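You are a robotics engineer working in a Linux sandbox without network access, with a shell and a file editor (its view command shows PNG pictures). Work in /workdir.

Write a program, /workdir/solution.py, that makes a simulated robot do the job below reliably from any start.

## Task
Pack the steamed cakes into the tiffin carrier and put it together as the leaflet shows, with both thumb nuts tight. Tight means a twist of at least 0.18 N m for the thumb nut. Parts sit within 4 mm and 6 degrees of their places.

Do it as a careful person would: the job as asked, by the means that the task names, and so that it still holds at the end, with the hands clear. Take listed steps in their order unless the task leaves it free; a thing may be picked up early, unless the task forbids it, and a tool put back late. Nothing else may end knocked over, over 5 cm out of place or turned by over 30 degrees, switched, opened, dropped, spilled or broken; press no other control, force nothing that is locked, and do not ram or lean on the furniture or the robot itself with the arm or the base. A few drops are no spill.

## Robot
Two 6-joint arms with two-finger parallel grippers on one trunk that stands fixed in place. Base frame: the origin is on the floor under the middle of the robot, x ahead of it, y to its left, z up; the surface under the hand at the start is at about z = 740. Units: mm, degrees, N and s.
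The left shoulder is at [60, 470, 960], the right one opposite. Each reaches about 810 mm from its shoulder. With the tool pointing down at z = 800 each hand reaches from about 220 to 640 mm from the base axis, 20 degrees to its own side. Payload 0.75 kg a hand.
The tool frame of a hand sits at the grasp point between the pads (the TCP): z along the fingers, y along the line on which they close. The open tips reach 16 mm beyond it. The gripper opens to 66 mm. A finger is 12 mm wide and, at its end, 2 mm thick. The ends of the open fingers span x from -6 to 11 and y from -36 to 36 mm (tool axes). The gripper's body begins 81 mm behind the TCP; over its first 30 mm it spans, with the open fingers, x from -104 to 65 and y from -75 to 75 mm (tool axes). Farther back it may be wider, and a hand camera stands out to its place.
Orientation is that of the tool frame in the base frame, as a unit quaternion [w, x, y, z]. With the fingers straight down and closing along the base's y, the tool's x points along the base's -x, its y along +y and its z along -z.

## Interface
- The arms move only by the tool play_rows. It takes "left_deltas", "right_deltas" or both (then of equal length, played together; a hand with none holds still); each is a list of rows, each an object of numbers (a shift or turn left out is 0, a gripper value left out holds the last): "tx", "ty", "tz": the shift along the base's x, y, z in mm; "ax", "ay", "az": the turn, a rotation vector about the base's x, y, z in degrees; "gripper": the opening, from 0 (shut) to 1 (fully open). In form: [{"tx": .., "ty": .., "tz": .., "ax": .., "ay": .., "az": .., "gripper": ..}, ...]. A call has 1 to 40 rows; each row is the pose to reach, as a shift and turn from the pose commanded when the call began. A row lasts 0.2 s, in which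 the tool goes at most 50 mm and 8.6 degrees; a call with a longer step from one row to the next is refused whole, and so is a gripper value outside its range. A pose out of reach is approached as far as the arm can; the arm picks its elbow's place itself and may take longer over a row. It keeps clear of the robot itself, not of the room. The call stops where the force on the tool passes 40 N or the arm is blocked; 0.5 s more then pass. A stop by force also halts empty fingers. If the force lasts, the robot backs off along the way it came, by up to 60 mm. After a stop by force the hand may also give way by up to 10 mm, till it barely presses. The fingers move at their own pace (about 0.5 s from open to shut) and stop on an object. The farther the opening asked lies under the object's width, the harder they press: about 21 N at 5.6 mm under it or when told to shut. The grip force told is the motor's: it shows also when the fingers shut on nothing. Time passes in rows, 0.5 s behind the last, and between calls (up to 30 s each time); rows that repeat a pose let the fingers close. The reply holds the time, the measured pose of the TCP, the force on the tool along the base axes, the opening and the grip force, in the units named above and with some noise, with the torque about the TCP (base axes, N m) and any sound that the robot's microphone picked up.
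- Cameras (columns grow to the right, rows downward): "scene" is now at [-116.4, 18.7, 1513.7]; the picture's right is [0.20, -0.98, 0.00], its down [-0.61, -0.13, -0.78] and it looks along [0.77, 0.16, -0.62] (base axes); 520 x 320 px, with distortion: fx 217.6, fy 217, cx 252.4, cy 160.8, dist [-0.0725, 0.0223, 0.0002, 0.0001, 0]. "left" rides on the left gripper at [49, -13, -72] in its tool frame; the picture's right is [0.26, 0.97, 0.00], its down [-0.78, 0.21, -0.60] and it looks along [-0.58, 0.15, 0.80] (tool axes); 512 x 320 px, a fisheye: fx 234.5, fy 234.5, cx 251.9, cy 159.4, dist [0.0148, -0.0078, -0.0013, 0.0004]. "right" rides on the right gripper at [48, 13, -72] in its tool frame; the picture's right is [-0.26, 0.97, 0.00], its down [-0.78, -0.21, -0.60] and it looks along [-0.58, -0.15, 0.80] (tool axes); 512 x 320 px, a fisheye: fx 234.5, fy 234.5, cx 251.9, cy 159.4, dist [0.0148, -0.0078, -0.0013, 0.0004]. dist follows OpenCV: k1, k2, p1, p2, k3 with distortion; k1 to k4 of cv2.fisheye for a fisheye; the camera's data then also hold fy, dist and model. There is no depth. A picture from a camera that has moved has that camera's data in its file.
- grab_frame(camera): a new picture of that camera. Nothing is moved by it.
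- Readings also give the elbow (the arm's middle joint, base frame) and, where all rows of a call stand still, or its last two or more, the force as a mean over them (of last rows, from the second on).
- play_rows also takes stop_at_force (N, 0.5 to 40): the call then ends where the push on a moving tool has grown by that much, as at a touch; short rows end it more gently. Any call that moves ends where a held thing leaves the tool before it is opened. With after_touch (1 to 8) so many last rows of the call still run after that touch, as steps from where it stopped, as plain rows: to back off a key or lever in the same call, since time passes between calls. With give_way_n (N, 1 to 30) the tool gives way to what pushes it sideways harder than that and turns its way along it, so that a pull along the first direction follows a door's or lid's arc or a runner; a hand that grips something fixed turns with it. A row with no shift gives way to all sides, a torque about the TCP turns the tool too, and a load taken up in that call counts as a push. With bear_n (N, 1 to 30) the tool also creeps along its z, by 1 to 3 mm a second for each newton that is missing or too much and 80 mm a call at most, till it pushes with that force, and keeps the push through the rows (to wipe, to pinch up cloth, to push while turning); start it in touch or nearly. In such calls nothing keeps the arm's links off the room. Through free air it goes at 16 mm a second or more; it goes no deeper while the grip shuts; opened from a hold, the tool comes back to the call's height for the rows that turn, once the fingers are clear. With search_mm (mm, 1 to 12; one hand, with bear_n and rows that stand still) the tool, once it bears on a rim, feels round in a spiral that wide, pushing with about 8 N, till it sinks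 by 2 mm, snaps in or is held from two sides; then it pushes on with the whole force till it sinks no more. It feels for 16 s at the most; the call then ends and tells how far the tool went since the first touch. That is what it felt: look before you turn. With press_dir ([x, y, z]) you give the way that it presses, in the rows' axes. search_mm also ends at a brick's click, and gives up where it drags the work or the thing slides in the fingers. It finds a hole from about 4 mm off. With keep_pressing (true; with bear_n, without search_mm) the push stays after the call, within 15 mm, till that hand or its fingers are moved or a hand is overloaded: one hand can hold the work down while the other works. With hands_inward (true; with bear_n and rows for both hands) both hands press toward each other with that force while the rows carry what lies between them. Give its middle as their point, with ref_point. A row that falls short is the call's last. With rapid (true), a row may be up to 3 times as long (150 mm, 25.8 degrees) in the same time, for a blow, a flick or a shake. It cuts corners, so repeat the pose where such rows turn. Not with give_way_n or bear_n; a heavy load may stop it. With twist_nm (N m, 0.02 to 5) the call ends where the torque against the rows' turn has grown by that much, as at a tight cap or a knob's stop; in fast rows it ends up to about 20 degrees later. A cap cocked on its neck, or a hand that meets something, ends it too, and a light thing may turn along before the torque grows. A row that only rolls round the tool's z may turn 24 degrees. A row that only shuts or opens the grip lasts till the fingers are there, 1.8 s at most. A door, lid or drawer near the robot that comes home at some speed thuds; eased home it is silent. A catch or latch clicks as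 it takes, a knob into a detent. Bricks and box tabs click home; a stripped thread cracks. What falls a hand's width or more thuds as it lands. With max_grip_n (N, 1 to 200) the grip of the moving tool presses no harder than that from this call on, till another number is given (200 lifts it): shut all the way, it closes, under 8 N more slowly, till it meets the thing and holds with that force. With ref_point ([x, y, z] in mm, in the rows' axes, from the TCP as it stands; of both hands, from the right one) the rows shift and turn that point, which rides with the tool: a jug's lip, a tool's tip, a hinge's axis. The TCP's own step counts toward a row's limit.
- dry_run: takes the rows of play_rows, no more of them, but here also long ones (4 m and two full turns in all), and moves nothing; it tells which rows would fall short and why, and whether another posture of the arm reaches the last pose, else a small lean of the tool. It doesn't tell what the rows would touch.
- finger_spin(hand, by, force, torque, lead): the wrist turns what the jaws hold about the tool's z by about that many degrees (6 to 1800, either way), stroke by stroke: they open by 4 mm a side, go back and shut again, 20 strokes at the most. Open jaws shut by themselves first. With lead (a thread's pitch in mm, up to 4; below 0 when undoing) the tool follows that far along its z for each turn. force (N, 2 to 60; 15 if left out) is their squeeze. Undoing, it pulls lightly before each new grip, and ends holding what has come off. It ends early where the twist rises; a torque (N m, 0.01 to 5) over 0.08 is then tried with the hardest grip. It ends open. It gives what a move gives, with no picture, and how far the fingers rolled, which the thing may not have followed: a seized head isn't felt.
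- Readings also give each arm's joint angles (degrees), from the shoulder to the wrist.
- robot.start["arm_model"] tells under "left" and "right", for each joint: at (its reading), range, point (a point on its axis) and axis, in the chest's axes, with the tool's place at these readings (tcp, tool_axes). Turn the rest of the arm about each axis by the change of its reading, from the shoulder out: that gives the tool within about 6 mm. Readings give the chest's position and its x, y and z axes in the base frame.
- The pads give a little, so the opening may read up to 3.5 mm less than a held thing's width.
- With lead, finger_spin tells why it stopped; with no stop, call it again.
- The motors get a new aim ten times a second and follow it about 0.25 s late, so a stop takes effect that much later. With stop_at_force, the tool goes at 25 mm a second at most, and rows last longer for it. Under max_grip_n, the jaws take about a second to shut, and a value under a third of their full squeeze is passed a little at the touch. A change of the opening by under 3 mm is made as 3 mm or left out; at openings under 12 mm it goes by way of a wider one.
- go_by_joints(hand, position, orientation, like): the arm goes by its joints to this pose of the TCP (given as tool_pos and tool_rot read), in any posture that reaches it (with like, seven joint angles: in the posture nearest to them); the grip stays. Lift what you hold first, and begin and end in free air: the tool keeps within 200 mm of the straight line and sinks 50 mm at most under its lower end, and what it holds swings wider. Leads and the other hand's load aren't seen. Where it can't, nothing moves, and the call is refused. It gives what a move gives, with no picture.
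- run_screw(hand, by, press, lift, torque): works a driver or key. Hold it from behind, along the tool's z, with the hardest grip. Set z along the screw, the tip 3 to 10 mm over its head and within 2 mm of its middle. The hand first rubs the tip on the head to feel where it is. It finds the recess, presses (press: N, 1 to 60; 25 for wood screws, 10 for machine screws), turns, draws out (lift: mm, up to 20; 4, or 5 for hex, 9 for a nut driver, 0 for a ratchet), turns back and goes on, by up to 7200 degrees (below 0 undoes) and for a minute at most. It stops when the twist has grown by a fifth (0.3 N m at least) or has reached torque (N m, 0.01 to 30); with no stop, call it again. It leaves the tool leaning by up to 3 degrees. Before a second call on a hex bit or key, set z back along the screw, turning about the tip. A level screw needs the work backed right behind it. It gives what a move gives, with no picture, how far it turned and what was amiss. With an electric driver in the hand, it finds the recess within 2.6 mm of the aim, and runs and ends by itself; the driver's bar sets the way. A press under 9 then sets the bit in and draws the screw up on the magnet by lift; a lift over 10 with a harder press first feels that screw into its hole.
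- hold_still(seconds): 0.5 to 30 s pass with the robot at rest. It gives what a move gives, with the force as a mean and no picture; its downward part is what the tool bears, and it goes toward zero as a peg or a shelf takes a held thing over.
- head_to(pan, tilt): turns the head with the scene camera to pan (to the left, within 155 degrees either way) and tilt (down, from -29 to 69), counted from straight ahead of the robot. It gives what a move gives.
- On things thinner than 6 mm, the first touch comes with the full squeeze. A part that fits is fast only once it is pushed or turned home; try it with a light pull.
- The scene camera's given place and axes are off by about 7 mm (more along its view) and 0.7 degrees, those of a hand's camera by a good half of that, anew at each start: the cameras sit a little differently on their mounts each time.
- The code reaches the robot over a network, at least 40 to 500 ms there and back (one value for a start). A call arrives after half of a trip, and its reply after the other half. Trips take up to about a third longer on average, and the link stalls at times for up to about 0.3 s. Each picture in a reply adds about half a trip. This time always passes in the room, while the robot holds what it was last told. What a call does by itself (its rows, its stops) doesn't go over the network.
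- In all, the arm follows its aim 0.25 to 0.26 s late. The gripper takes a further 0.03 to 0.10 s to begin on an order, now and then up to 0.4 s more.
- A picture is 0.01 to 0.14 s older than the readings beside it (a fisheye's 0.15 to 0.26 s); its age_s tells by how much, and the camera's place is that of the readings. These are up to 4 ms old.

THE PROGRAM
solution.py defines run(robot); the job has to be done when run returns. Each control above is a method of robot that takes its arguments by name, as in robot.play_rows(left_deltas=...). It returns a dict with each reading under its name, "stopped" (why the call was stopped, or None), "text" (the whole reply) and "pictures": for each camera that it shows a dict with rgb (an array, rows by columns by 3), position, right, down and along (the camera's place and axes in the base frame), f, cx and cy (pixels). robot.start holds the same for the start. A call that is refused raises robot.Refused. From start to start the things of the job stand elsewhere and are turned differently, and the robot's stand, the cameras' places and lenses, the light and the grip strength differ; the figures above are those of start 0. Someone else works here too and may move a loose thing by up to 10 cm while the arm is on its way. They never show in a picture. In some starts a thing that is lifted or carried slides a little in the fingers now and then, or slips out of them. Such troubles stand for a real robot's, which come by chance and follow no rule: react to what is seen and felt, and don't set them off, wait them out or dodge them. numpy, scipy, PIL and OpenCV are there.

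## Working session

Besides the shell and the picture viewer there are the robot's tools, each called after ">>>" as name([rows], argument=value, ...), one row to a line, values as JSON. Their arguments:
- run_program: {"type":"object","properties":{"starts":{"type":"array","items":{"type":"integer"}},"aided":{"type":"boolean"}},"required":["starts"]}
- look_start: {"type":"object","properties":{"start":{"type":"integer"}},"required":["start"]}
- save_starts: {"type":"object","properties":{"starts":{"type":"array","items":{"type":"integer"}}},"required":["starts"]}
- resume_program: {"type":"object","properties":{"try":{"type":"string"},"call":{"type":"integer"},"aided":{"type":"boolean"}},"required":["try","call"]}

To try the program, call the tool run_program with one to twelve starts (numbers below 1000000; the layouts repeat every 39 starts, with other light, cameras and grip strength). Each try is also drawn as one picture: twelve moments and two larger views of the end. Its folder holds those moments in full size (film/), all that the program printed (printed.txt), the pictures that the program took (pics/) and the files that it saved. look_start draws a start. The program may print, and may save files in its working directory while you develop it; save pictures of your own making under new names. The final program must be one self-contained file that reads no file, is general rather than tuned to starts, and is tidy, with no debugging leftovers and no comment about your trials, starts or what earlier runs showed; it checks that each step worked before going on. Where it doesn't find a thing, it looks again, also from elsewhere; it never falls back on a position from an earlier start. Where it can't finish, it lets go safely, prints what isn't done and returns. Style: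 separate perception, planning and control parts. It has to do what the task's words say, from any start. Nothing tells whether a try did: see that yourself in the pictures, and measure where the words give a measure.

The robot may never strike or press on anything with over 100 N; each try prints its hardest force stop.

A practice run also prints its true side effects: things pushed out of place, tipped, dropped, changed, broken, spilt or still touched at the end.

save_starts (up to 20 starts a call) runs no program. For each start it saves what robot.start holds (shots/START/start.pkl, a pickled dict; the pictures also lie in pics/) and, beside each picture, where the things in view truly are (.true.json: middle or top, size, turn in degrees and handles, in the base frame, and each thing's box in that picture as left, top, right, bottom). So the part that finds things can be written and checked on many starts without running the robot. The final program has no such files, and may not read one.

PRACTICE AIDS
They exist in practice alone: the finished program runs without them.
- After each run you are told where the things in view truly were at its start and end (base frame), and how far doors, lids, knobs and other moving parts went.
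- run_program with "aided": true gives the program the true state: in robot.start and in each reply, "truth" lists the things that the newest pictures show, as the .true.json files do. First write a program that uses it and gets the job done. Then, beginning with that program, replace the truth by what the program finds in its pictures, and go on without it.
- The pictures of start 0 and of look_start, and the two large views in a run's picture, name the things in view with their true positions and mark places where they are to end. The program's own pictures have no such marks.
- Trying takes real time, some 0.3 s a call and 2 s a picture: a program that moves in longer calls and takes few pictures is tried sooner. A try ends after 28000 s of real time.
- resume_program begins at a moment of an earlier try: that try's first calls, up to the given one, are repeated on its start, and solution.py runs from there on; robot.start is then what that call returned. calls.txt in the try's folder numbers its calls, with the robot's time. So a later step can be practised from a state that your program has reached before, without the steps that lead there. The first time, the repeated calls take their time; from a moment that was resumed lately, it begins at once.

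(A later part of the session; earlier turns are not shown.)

View /workdir/v/m0.png

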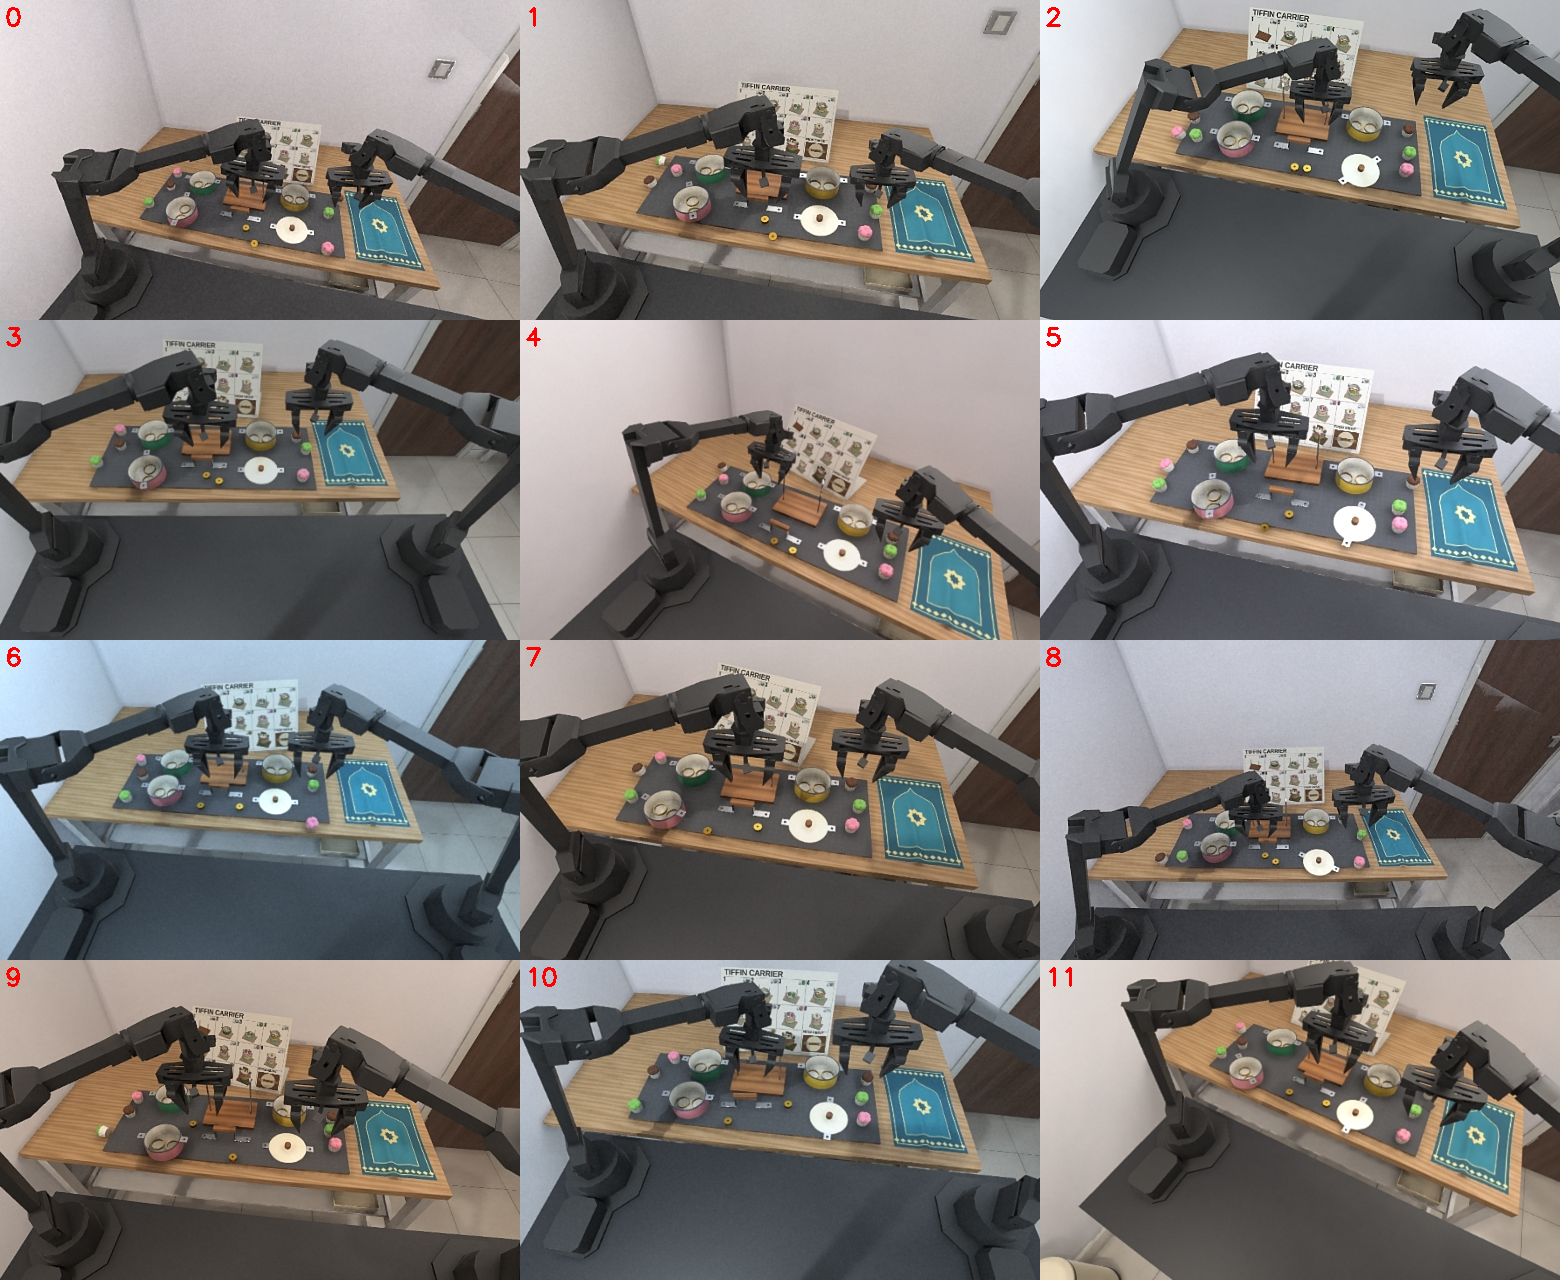

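```bash
cd /workdir; python3 - <<'E'
import json
for s in range(39):
    T={}
    for c in ['scene','left','right']:
        for t in json.load(open(f'shots/{s}/pics/000_{c}.true.json'))['things']:
            T[(t['name'],tuple(t['centre']))]=t
    print(s,' | '.join(f"{t['name'][:2]} {t['centre'][0]:.0f},{t['centre'][1]:.0f},{t['centre'][2]:.0f}"+(f" t{t['tilt']}" if t.get('tilt') else '') for k,t in sorted(T.items()) if 'cake' in t['name']).replace('.0',''))
print([t for t in json.load(open(f'shots/10/pics/000_left.true.json'))['things']+json.load(open(f'shots/10/pics/000_scene.true.json'))['things']+json.load(open(f'shots/10/pics/000_right.true.json'))['things'] if 'leaf' in t['name']])
E
```

```text
0 br 531,554,768 | br 610,-229,768 | gr 410,596,768 | gr 519,-180,768 | pi 349,-166,768 | pi 623,565,768
1 br 525,621,764 t19 | br 644,-213,768 | gr 523,-221,768 | gr 650,639,760 t80 | pi 428,-178,768 | pi 599,542,768
2 br 439,491,768 | br 534,-295,768 | gr 360,450,768 | gr 431,-293,768 | pi 360,-280,768 | pi 360,520,764 t20
3 br 529,529,768 | br 568,-190,768 | gr 440,597,768 | gr 502,-222,768 | pi 372,-192,768 | pi 612,553,768
4 br 567,-78,768 | br 605,724,763 t18 | gr 398,678,768 | gr 501,-80,768 | pi 416,-81,768 | pi 530,659,768
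5 br 595,570,768 | br 597,-228,768 | gr 394,593,768 | gr 476,-180,768 | pi 410,-180,768 | pi 486,620,764 t20
6 br 557,548,768 | br 629,-165,768 | gr 433,572,768 | gr 544,-164,768 | pi 366,-149,763 t17 | pi 645,590,768
7 br 506,620,764 t20 | br 557,-169,768 | gr 376,583,768 | gr 460,-195,768 | pi 378,-169,768 | pi 575,558,768
8 br 416,524,763 t17 | br 645,-265,768 | gr 424,436,768 | gr 541,-333,768 | pi 395,-287,768 | pi 609,480,768
9 br 561,572,768 | br 610,-190,768 | gr 460,635,760 t80 | gr 545,-180,768 | pi 483,-191,768 | pi 642,572,768
10 br 487,533,768 | br 547,-251,768 | gr 328,539,768 | gr 451,-225,768 | pi 366,-226,768 | pi 570,482,768
11 br 549,653,768 | br 653,-107,768 | gr 460,695,768 | gr 539,-77,768 | pi 419,-68,768 | pi 638,725,763 t17
12 br 528,644,768 | br 564,-134,768 | gr 375,622,768 | gr 490,-160,768 | pi 338,-132,768 | pi 579,572,768
13 br 531,545,768 | br 550,-221,768 | gr 312,513,768 | gr 445,-230,768 | pi 348,-240,768 | pi 396,588,760 t80
14 br 466,630,768 | br 554,-115,768 | gr 429,-130,768 | gr 438,718,764 t23 | pi 360,-80,768 | pi 544,688,768
15 br 441,-157,768 | br 543,592,768 | gr 318,621,764 t19 | gr 458,-233,768 | pi 300,-166,768 | pi 478,624,763 t17
16 br 553,515,768 | br 629,-258,768 | gr 437,533,768 | gr 543,-268,768 | pi 474,-215,768 | pi 651,541,768
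17 br 480,509,768 | br 638,-196,768 | gr 406,540,768 | gr 630,-299,760 t80 | pi 400,-194,768 | pi 660,541,768
18 br 486,539,760 t80 | br 600,-280,768 | gr 370,450,768 | gr 472,-296,768 | pi 317,-271,763 t17 | pi 591,480,768
19 br 445,550,768 | br 503,-219,768 | gr 326,541,768 | gr 432,-176,768 | pi 309,-190,768 | pi 382,623,763 t17
20 br 514,499,768 | br 578,-279,768 | gr 416,490,768 | gr 477,-268,768 | pi 384,-227,768 | pi 616,501,768
21 br 518,713,768 | br 569,-42,768 | gr 400,707,768 | gr 486,-59,768 | pi 344,-68,768 | pi 594,702,768
22 br 544,553,768 | br 641,-201,768 | gr 468,559,768 | gr 537,-215,768 | pi 421,-202,768 | pi 615,561,768
23 br 582,-332,768 | br 625,533,761 t80 | gr 372,492,768 | gr 495,-280,768 | pi 437,-282,768 | pi 528,519,764 t22
24 br 545,600,768 | br 650,-182,768 | gr 423,601,768 | gr 543,-159,768 | pi 460,-130,768 | pi 674,633,768
25 br 427,550,768 | br 634,-178,768 | gr 432,623,763 t17 | gr 554,-163,768 | pi 464,-180,768 | pi 589,579,768
26 br 505,590,761 t80 | br 571,-263,768 | gr 385,493,768 | gr 500,-225,768 | pi 324,-222,764 t19 | pi 515,486,768
27 br 437,474,768 | br 514,-283,768 | gr 322,505,768 | gr 445,-230,768 | pi 290,-234,768 | pi 450,588,760 t80
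28 br 508,609,768 | br 581,-136,768 | gr 360,617,768 | gr 515,-172,768 | pi 366,-144,768 | pi 581,601,768
29 br 541,665,768 | br 604,-155,768 | gr 452,634,768 | gr 533,-111,768 | pi 471,-87,768 | pi 627,653,768
30 br 544,-195,768 | br 549,584,768 | gr 441,-223,768 | gr 471,639,760 t80 | pi 362,543,768 | pi 371,-163,768
31 br 521,510,768 | br 641,-248,768 | gr 408,477,768 | gr 555,-234,768 | pi 434,-216,768 | pi 605,492,768
32 br 502,514,768 | br 590,-221,768 | gr 430,511,768 | gr 492,-233,768 | pi 421,-219,768 | pi 578,560,768
33 br 574,603,768 | br 625,-166,768 | gr 466,605,768 | gr 533,-175,768 | pi 448,-137,768 | pi 664,635,768
34 br 644,-223,768 | br 663,539,768 | gr 503,579,768 | gr 549,-223,768 | pi 484,-187,768 | pi 634,624,763 t17
35 br 410,624,763 t17 | br 609,-218,768 | gr 410,550,768 | gr 493,-159,768 | pi 410,-180,768 | pi 564,540,768
36 br 427,485,768 | br 538,-287,768 | gr 315,459,768 | gr 464,-264,768 | pi 362,-284,768 | pi 528,435,768
37 br 417,619,764 t21 | br 646,-204,768 | gr 471,514,768 | gr 543,-228,768 | pi 356,-181,760 t80 | pi 617,620,764 t20
38 br 460,523,763 t17 | br 602,-327,768 | gr 515,-327,768 | gr 606,441,768 | pi 299,-268,760 t80 | pi 546,521,764 t18
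[{'name': 'leaflet', 'centre': [759.0, 102.0, 873.0], 'size': [420.0, 193.0, 265.0], 'yaw': -88.0, 'tilt': 0, 'foot_top_z': [740.0, 1005.0], 'box': [76, 200, 316, 358]}, {'name': 'leaflet', 'centre': [759.0, 102.0, 873.0], 'size': [420.0, 193.0, 265.0], 'yaw': -88.0, 'tilt': 0, 'foot_top_z': [740.0, 1005.0], 'box': [200, 7, 319, 96]}, {'name': 'leaflet', 'centre': [759.0, 102.0, 873.0], 'size': [420.0, 193.0, 265.0], 'yaw': -88.0, 'tilt': 0, 'foot_top_z': [740.0, 1005.0], 'box': [304, 173, 483, 307]}]
```

View /workdir/v/m1.png

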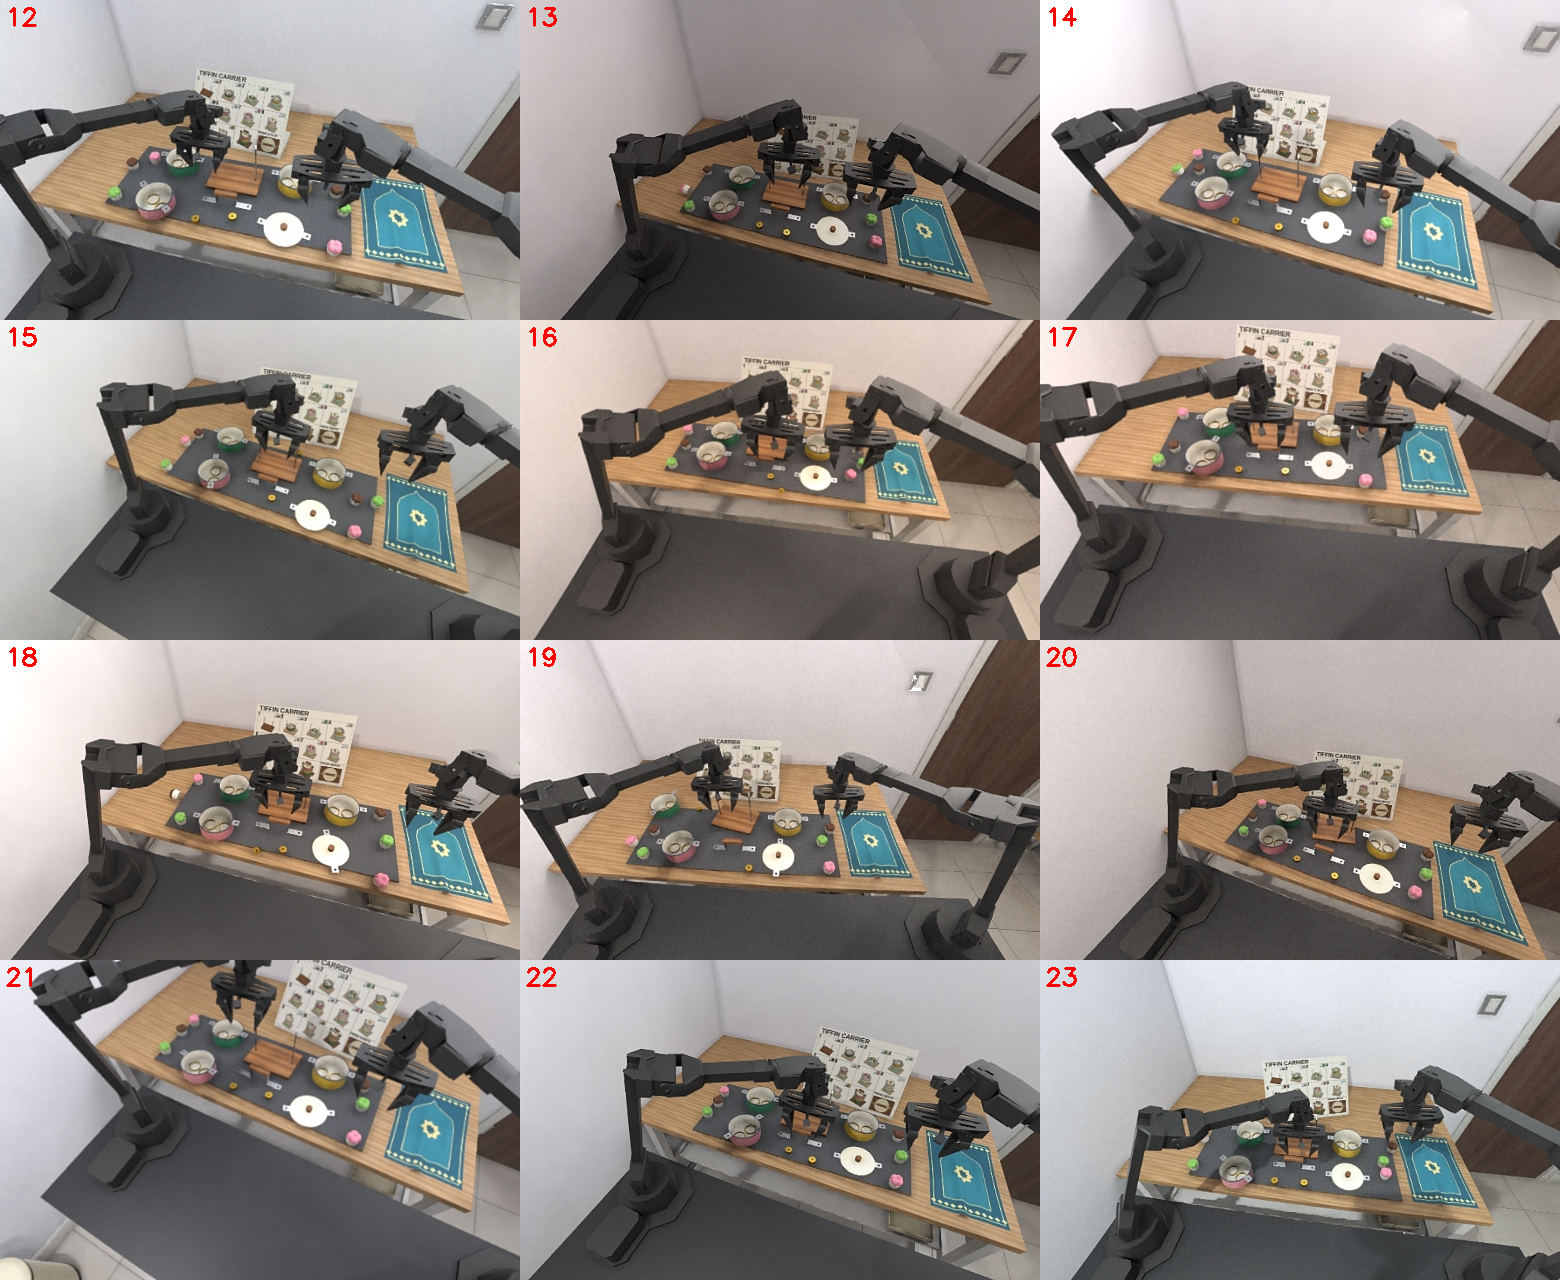

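```bash
cd /workdir; cat > dev/base.py <<'E'
import numpy as np, cv2, pickle, time
from scipy.spatial.transform import Rotation as Rot
def q2R(q): return Rot.from_quat([q[1],q[2],q[3],q[0]]).as_matrix()
def R2q(R):
    q=Rot.from_matrix(R).as_quat(); return [float(q[3]),float(q[0]),float(q[1]),float(q[2])]
def rv(v): return Rot.from_rotvec(np.radians(v)).as_matrix()
def lg(R): return np.degrees(Rot.from_matrix(R).as_rotvec())
DOWN=np.diag([-1.,1,-1])
def tool(yaw=0,pitch=0,roll=0):
    return rv([0,0,yaw])@rv([0,-pitch,0])@rv([roll,0,0])@DOWN
class Bot:
    def __init__(s,robot):
        s.r=robot; s.last=robot.start; s.log=[]
        s.cmd={h:[np.array(robot.start[h+'_tool_pos'],float),q2R(robot.start[h+'_tool_rot'])] for h in('left','right')}
    def meas(s,h): return np.array(s.last[h+'_tool_pos'],float),q2R(s.last[h+'_tool_rot'])
    def go(s,h,p,R,grip=None,step=40,hold=2,**kw):
        p0,R0=s.cmd[h]; d=np.array(p,float)-p0; w=lg(R@R0.T)
        n=int(max(1,np.ceil(np.linalg.norm(d)/step),np.ceil(np.linalg.norm(w)/8)))
        rows=[]
        for i in range(1,n+1+hold):
            f=min(i/n,1); row=dict(zip(['tx','ty','tz','ax','ay','az'],map(float,np.r_[d*f,w*f])))
            if grip is not None: row['gripper']=grip
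            rows.append(row)
        s.last=s.r.play_rows(**{h+'_deltas':rows},**kw); s.cmd[h]=[np.array(p,float),R]
        pm,Rm=s.meas(h)
        print(h,'cmd',np.round(p,1),'err',np.round(pm-p,1),np.round(lg(Rm@R.T),1),'F',s.last[h+'_ft_force'],'stop',s.last['stopped'],'pics',list(s.last.get('pictures',{})))
        return s.last
    def snap(s,cam,name):
        r=s.r.grab_frame(camera=cam); s.log.append((name,cam,r)); return r
    def save(s): pickle.dump(s.log,open('log.pkl','wb'))
E
cat dev/base.py > solution.py; cat >> solution.py <<'E'
def run(robot):
    b=Bot(robot)
    t=time.time()
    r=b.go('left',[400,185,1050],tool(0,0)); print(r['text']); print(r.keys()); print(time.time()-t)
    r=b.snap('left','a'); print(r['text']); print(r.keys()); print(r.get('truth'));print(time.time()-t)
    b.go('left',[600,230,1010],tool(0,20)); b.snap('left','leaf')
    b.go('left',[660,230,1010],tool(0,20)); b.snap('left','leaf')
    b.go('left',[680,130,1010],tool(0,20)); b.snap('left','leaf')
    b.go('left',[560,130,1050],tool(0,0));b.snap('left','frame')
    b.go('left',[400,185,1000],tool(0,0));b.snap('left','frame')
    b.go('left',[350,185,900],tool(0,0));b.snap('left','frame')
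    b.go('left',[350,185,830],tool(0,0));b.snap('left','frame')
    b.snap('scene','s')
    b.go('right',[380,-33,880],tool(0,0));b.snap('right','cover')
    b.go('right',[530,-33,880],tool(0,0));b.snap('right','pan')
    b.go('right',[480,-180,830],tool(0,0));b.snap('right','cake')
    b.go('right',[350,-120,900],tool(90,20));b.snap('right','other')
    b.snap('scene','s')
    print(robot.dry_run(left_deltas=[dict(tx=300,ty=0,tz=200)])['text'])
    b.save()
E
```

```text
(no output)
```

>>> run_program(starts=[0], aided=true)

```text
start 0: the program ran to its end; ended at 29 s after 27 calls; force stops 0; side effects: none; picture: runs/004_start0/film.png
truly, at the start (base frame, mm): tiffin frame middle [550.0, 185.0, 842.0], turned -90.0 degrees; green tiffin pan middle [575.0, 403.0, 774.0], turned -90.0 degrees; green steamed cake middle [410.0, 596.0, 768.0], turned 114.0 degrees; green steamed cake middle [519.0, -180.0, 768.0], turned -94.0 degrees; yellow tiffin pan middle [575.0, -33.0, 774.0], turned -90.0 degrees; brown steamed cake middle [531.0, 554.0, 768.0], turned -176.0 degrees; brown steamed cake middle [610.0, -229.0, 768.0], turned 92.0 degrees; pink tiffin pan middle [393.0, 426.0, 774.0], turned 6.0 degrees; pink steamed cake middle [623.0, 565.0, 768.0], turned -167.0 degrees; pink steamed cake middle [349.0, -166.0, 768.0], turned 43.0 degrees; tiffin cover middle [417.0, -33.0, 760.0], turned -90.0 degrees; carrying handle middle [437.0, 185.0, 778.0], turned -90.0 degrees; thumb nut middle [326.0, 102.0, 749.0], turned 25.0 degrees; thumb nut middle [380.0, 147.0, 756.0], turned -90.0 degrees; black work board middle [495.0, 185.0, 744.0], turned -90.0 degrees
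truly, at the end (base frame, mm): tiffin frame middle [550.0, 185.0, 842.0], turned -90.0 degrees; green tiffin pan middle [575.0, 403.0, 774.0], turned -90.0 degrees; green steamed cake middle [410.0, 596.0, 768.0], turned 114.0 degrees; green steamed cake middle [519.0, -180.0, 768.0], turned -94.0 degrees; yellow tiffin pan middle [575.0, -33.0, 774.0], turned -90.0 degrees; brown steamed cake middle [531.0, 554.0, 768.0], turned -176.0 degrees; brown steamed cake middle [610.0, -229.0, 768.0], turned 92.0 degrees; pink tiffin pan middle [393.0, 426.0, 774.0], turned 6.0 degrees; pink steamed cake middle [623.0, 565.0, 768.0], turned -167.0 degrees; pink steamed cake middle [349.0, -166.0, 768.0], turned 43.0 degrees; tiffin cover middle [417.0, -33.0, 760.0], turned -90.0 degrees; carrying handle middle [437.0, 185.0, 778.0], turned -90.0 degrees; thumb nut middle [326.0, 102.0, 749.0], turned 25.0 degrees; thumb nut middle [380.0, 147.0, 756.0], turned -90.0 degrees; black work board middle [495.0, 185.0, 744.0], turned -90.0 degrees; prayer mat middle [520.0, -395.0, 742.0], its own corners [[342.0, -277.0, 741.0], [342.0, -516.0, 741.0], [699.0, -519.0, 741.0], [699.0, -271.0, 741.0]], 100% lying open
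': [393.0, 426.0, 774.0], 'size': [174.0, 126.0, 50.0], 'yaw': 6.0, 'tilt': 0, 'foot_top_z': [749.0, 799.0]}, {'name': 'pink steamed cake', 'centre': [623.0, 565.0, 768.0], 'size': [42.0, 42.0, 38.0], 'yaw': -167.0, 'tilt': 0, 'foot_top_z': [749.0, 787.0]}, {'name': 'pink steamed cake', 'centre': [349.0, -166.0, 768.0], 'size': [42.0, 42.0, 38.0], 'yaw': 43.0, 'tilt': 0, 'foot_top_z': [749.0, 787.0]}, {'name': 'tiffin cover', 'centre': [417.0, -33.0, 760.0], 'size': [174.0, 127.0, 22.0], 'yaw': -90.0, 'tilt': 0, 'foot_top_z': [749.0, 771.0]}, {'name': 'carrying handle', 'centre': [437.0, 185.0, 778.0], 'size': [174.0, 22.0, 58.0], 'yaw': -90.0, 'tilt': 0, 'foot_top_z': [749.0, 807.0]}, {'name': 'thumb nut', 'centre': [326.0, 102.0, 749.0], 'size': [26.0, 26.0, 15.0], 'yaw': 25.0, 'tilt': 20, 'foot_top_z': [736.0, 762.0]}, {'name': 'thumb nut', 'centre': [380.0, 147.0, 756.0], 'size': [26.0, 26.0, 15.0], 'yaw': -90.0, 'tilt': 0, 'foot_top_z': [749.0, 764.0]}, {'name': 'black work board', 'centre': [495.0, 185.0, 744.0], 'size': [840.0, 320.0, 9.0], 'yaw': -90.0, 'tilt': 0, 'foot_top_z': [740.0, 749.0]}]
2.287323474884033
left cmd [ 600  230 1010] err [-3.  -0.4 -4.6] [-0.8  1.1 -0.1] F [-10.6, 4.2, -2.8] stop None pics []
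left cmd [ 660  230 1010] err [-29.9  -0.3  -4.4] [-0.5  0.9 -0.2] F [-4.7, 1.5, 0.9] stop None pics []
left cmd [ 680  130 1010] err [-49.8  99.6  -4.6] [-0.5  0.9 -0.2] F [-4.6, 2.8, -0.1] stop None pics []
left cmd [ 560  130 1050] err [-43.8  99.6 -12.4] [-0.1  0.9  0. ] F [14.3, -6.5, 4.8] stop None pics []
left cmd [ 400  185 1000] err [-48.  101.7  -1.1] [-0.3  0.3  0.2] F [6.9, -3.4, 1.3] stop None pics []
left cmd [350 185 900] err [-48.7 101.9   5.2] [-0.9 -0.6  0.1] F [1.2, 0.5, 3.1] stop None pics []
left cmd [350 185 830] err [-48.9 101.6   4.9] [-0.8 -0.6  0.2] F [-0.2, 0.5, 3.0] stop None pics []
right cmd [380 -33 880] err [ 0.  -7.5 -2.6] [-0.1  0.  -0.1] F [-4.2, -7.1, 0.1] stop None pics []
right cmd [530 -33 880] err [-66.   -4.3 -12.1] [-0.8  0.7 -0.3] F [2.6, 3.3, -0.6] stop None pics []
right cmd [ 480 -180  830] err [-73.4  -5.3 -10.4] [-0.8  1.3 -0.2] F [-0.2, 1.0, -3.8] stop None pics []
right cmd [ 350 -120  900] err [-61.5  -5.4  -4.2] [-0.3  2.  -0.4] F [4.5, 5.7, -1.6] stop None pics []
left hand would fall short: row 1 (row 1: the arm is stretched; short by 28.0 mm and 0.0 degrees; no clear posture reaches the last pose from here; it does with the tool turned by [0.0, -30.0, 1.0] degrees about the base axes)
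```

```bash
cd /workdir; ls runs/004_start0 runs/004_start0/pics; head -c 2500 runs/004_start0/printed.txt; echo; cat runs/004_start0/calls.txt | head -8 | cut -c1-300
cat > dev/mont.py <<'E'
import sys,cv2,numpy as np
# mont.py out cols scale files...
o=sys.argv[1]; cols=int(sys.argv[2]); s=float(sys.argv[3]); fs=sys.argv[4:]
ims=[]
for f in fs:
    im=cv2.imread(f); 
    if im.shape[1]!=512: im=cv2.resize(im,(512,320),interpolation=cv2.INTER_AREA)
    im=cv2.resize(im,None,fx=s,fy=s,interpolation=cv2.INTER_CUBIC if s>1 else cv2.INTER_AREA)
    cv2.putText(im,f.split('/')[-1][:-4],(5,16),0,0.5,(0,0,255),1); ims.append(im)
while len(ims)%cols: ims.append(np.zeros_like(ims[0]))
cv2.imwrite(o,np.vstack([np.hstack(ims[i:i+cols]) for i in range(0,len(ims),cols)]))
E
python3 dev/mont.py v/a.png 3 1 runs/004_start0/pics/*.png
```

```text
runs/004_start0:
calls.txt
film
film.png
log.pkl
pics
printed.txt
solution.py

runs/004_start0/pics:
000_left.json
000_left.png
000_right.json
000_right.png
000_scene.json
000_scene.png
002_left.json
002_left.png
004_left.json
004_left.png
007_left.json
007_left.png
009_left.json
009_left.png
011_left.json
011_left.png
014_left.json
014_left.png
016_left.json
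016_left.png
018_left.json
018_left.png
019_scene.json
019_scene.png
021_right.json
021_right.png
023_right.json
023_right.png
026_right.json
026_right.png
028_right.json
028_right.png
029_scene.json
029_scene.png
left cmd [ 400  185 1050] err [-2.4  0.5  0.1] [-0.2  0.5  0.3] F [-6.7, 4.6, -1.6] stop None pics []
time_s: 1.9
left_tool_pos: [397.6, 185.5, 1050.1]
left_tool_rot: [-0.004, -0.003, 1.0, -0.002]
left_ft_force: [-6.7, 4.6, -1.6]
left_mean force: [-6.36, 4.62, -3.17]
left_torque: [0.07, 0.03, 0.08]
left_finger_gap: 65.9
left_grip_force: 0.1
left_joint angles: [39.9, 16.6, 0.0, 69.6, 0.5, 94.0, 40.1]
left_elbow: [170.0, 378.0, 1230.1]
right_tool_pos: [314.9, -160.7, 1060.8]
right_tool_rot: [-0.007, 0.004, 1.0, -0.007]
right_ft_force: [1.0, 0.7, 0.4]
right_mean force: [0.47, 1.03, 0.41]
right_torque: [-0.14, 0.03, -0.09]
right_finger_gap: 65.9
right_grip_force: 0.0
right_joint angles: [50.5, 8.9, 0.0, 78.6, 0.1, 93.7, 50.8]
right_elbow: [126.9, -389.0, 1247.1]
left joints allow a turn about the tool's z of: [210.0, -130.0]
chest position: [0.1, 0.1, 960.1]
chest axes: [[1.0, 0.0, 0.0], [0.0, 1.0, 0.0], [0.0, 0.0, 1.0]]
head pan, tilt: [11.7, 38.4]
dict_keys(['stopped', 'text', 'time_s', 'left_tool_pos', 'left_tool_rot', 'left_ft_force', 'left_mean force', 'left_torque', 'left_finger_gap', 'left_grip_force', 'left_joint angles', 'left_elbow', 'right_tool_pos', 'right_tool_rot', 'right_ft_force', 'right_mean force', 'right_torque', 'right_finger_gap', 'right_grip_force', 'right_joint angles', 'right_elbow', "left joints allow a turn about the tool's z of", 'chest position', 'chest axes', 'head pan, tilt', 'truth', 'pictures'])
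1.025742530822754
taken
dict_keys(['stopped', 'text', 'taken', 'truth', 'pictures'])
[{'name': 'tiffin frame', 'centre': [550.0, 185.0, 842.0], 'size': [190.0, 135.0, 187.0], 'yaw': -90.0, 'tilt': 0, 'foot_top_z': [749.0, 936.0]}, {'name': 'green tiffin pan', 'centre': [575.0, 403.0, 774.0], 'size': [174.0, 126.0, 50.0], 'yaw': -90.0, 'tilt': 0, 'foot_top_z': [749.0, 799.0]}, {'name': 'green steamed cake', 'centre': [410.0, 596.0, 768.0], 'size': [42.0, 42.0, 38.0], 'yaw': 114.0, 'tilt': 0, 'foot_top_z': [749.0, 787.0]}, {'name': 'green steamed cake', 'centre': [519.0, -180.0, 768.0], 'size': [42.0, 42.0, 38.0], 'yaw': -94.0, 'tilt': 0, 'foot_top_z': [749.0, 787.0]}, {'name': 'yellow tiffin pan', 'centre': [575.0, -33.0, 774.0], 'size': [174.0, 126.0, 50.0], 'yaw': -90.0, 'tilt': 0, 'foot_top_z': [749.0, 799.0]}, {'name': 'brown steamed cake', 'centre': [531.0, 554.0, 768.0], 'size': [42.0, 42.0, 38.0], 'yaw': -176.0, 'tilt': 0, 'foot_top_z': [749.0, 787.0]}, {'name': 'brown steamed cake', 'centre': [610.0, -229.0, 768.0], 'size': [42.0,
1 1.9 s play_rows
2 2.1 s grab_frame
3 4.5 s play_rows
4 4.8 s grab_frame
5 6.2 s play_rows
6 6.4 s grab_frame
7 7.5 s play_rows
8 7.7 s grab_frame
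```

View /workdir/v/a.png

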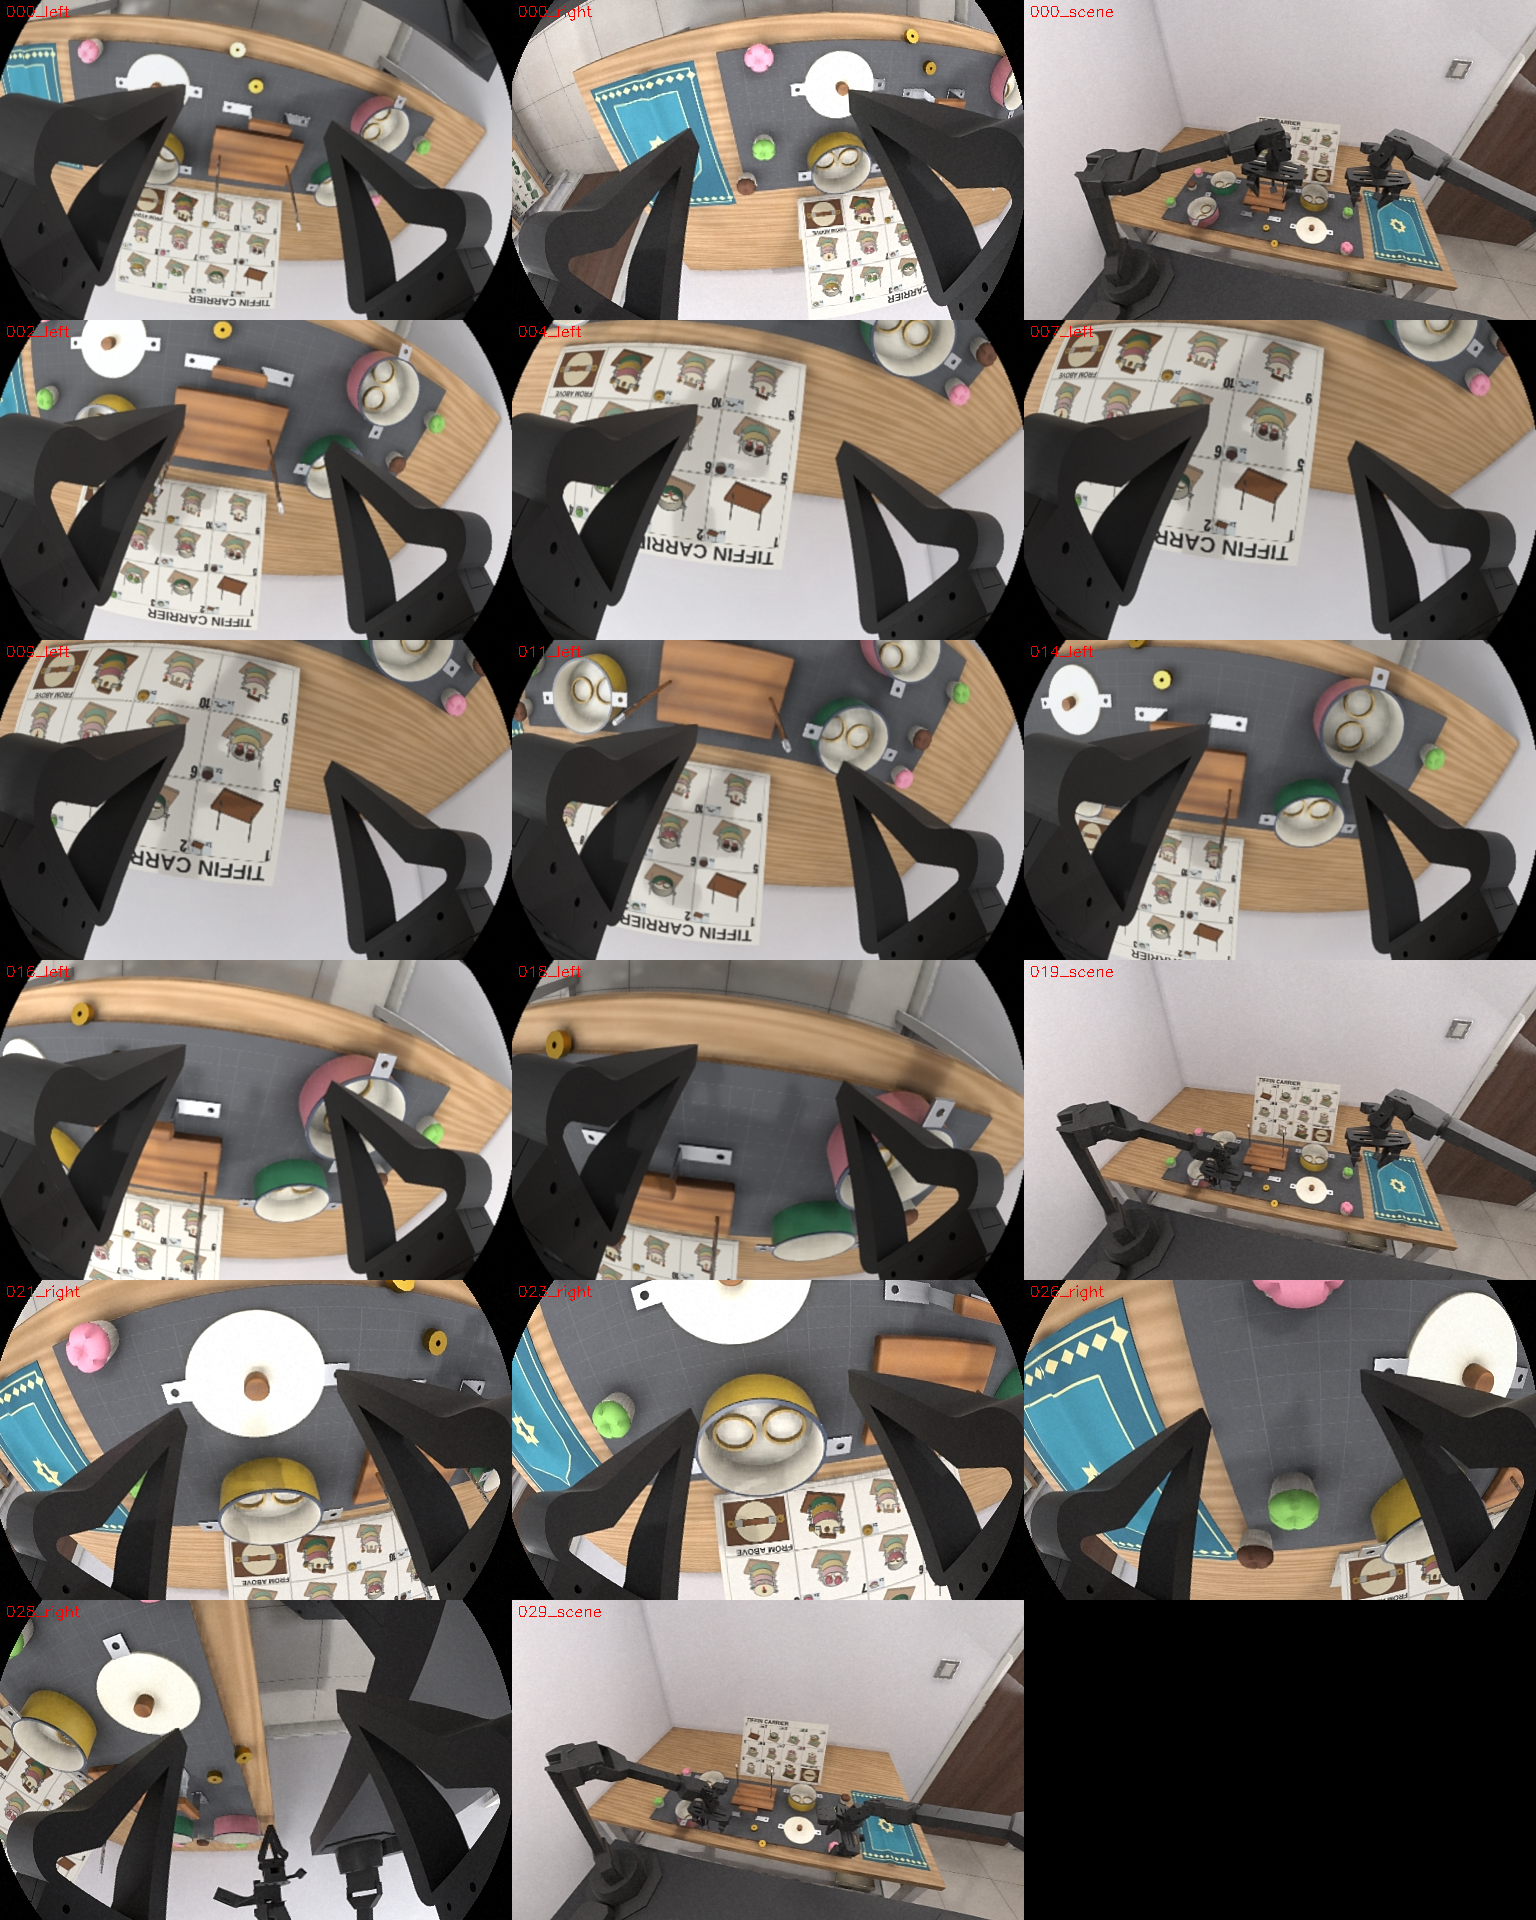

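View /workdir/runs/004_start0/film.png

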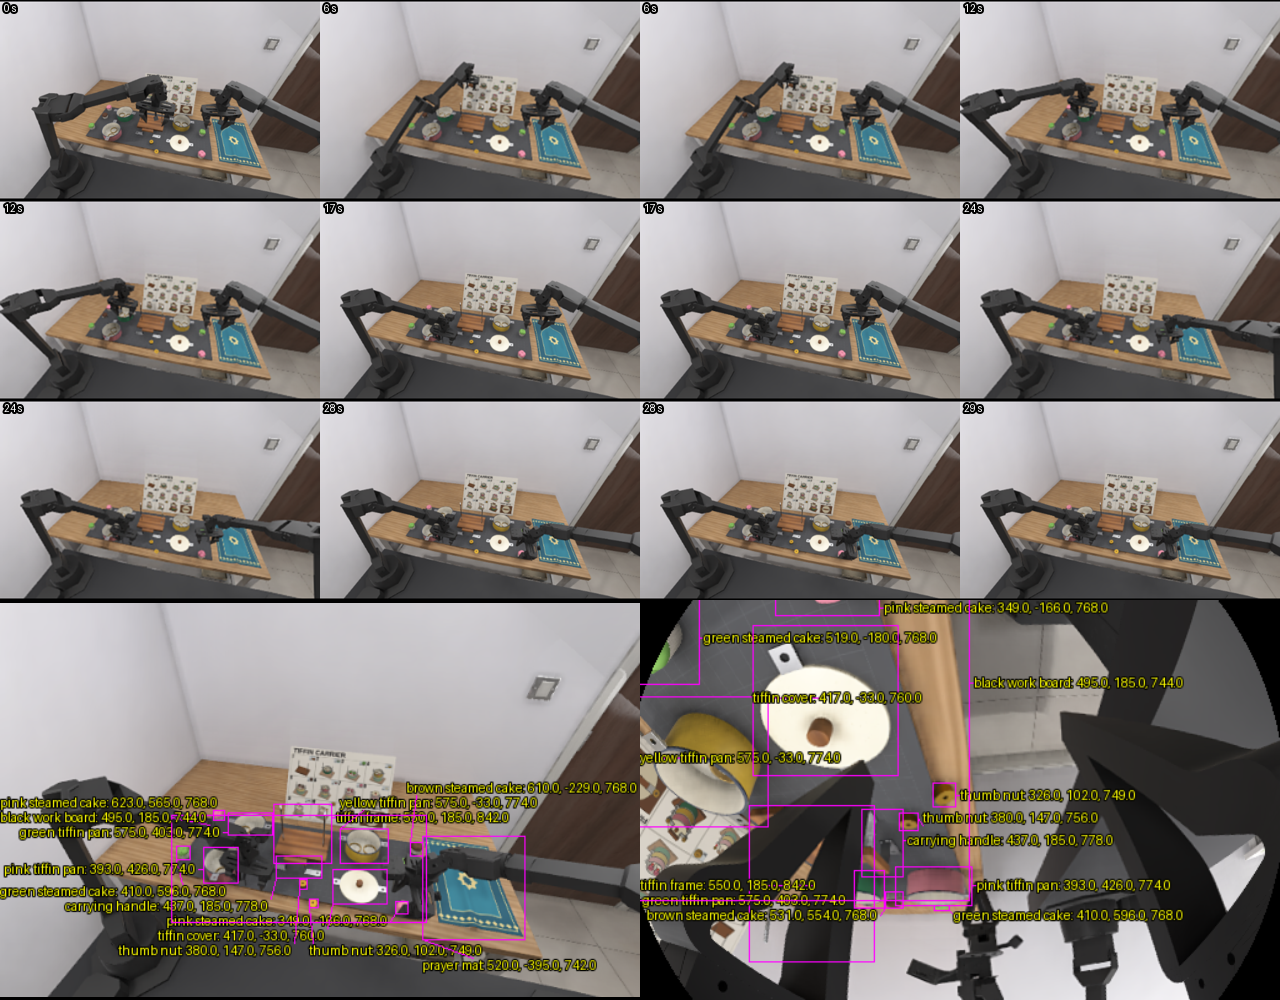

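```bash
cd /workdir; python3 - <<'E'
import cv2,numpy as np
P='runs/004_start0/pics/'
def c(f,x0,y0,x1,y1,s,rot=True):
    im=cv2.imread(P+f+'.png')[y0:y1,x0:x1]
    if rot: im=im[::-1,::-1]
    return cv2.resize(im,None,fx=s,fy=s,interpolation=cv2.INTER_CUBIC)
a=c('007_left',10,0,310,250,3); b=c('023_right',200,200,440,320,3.75)
cv2.imwrite('v/a.png',np.vstack([a,b]))
cv2.imwrite('v/b.png',np.hstack([c('028_right',200,200,400,320,5),c('019_scene',160,130,280,250,5,False)]))
E
```

```text
(no output)
```

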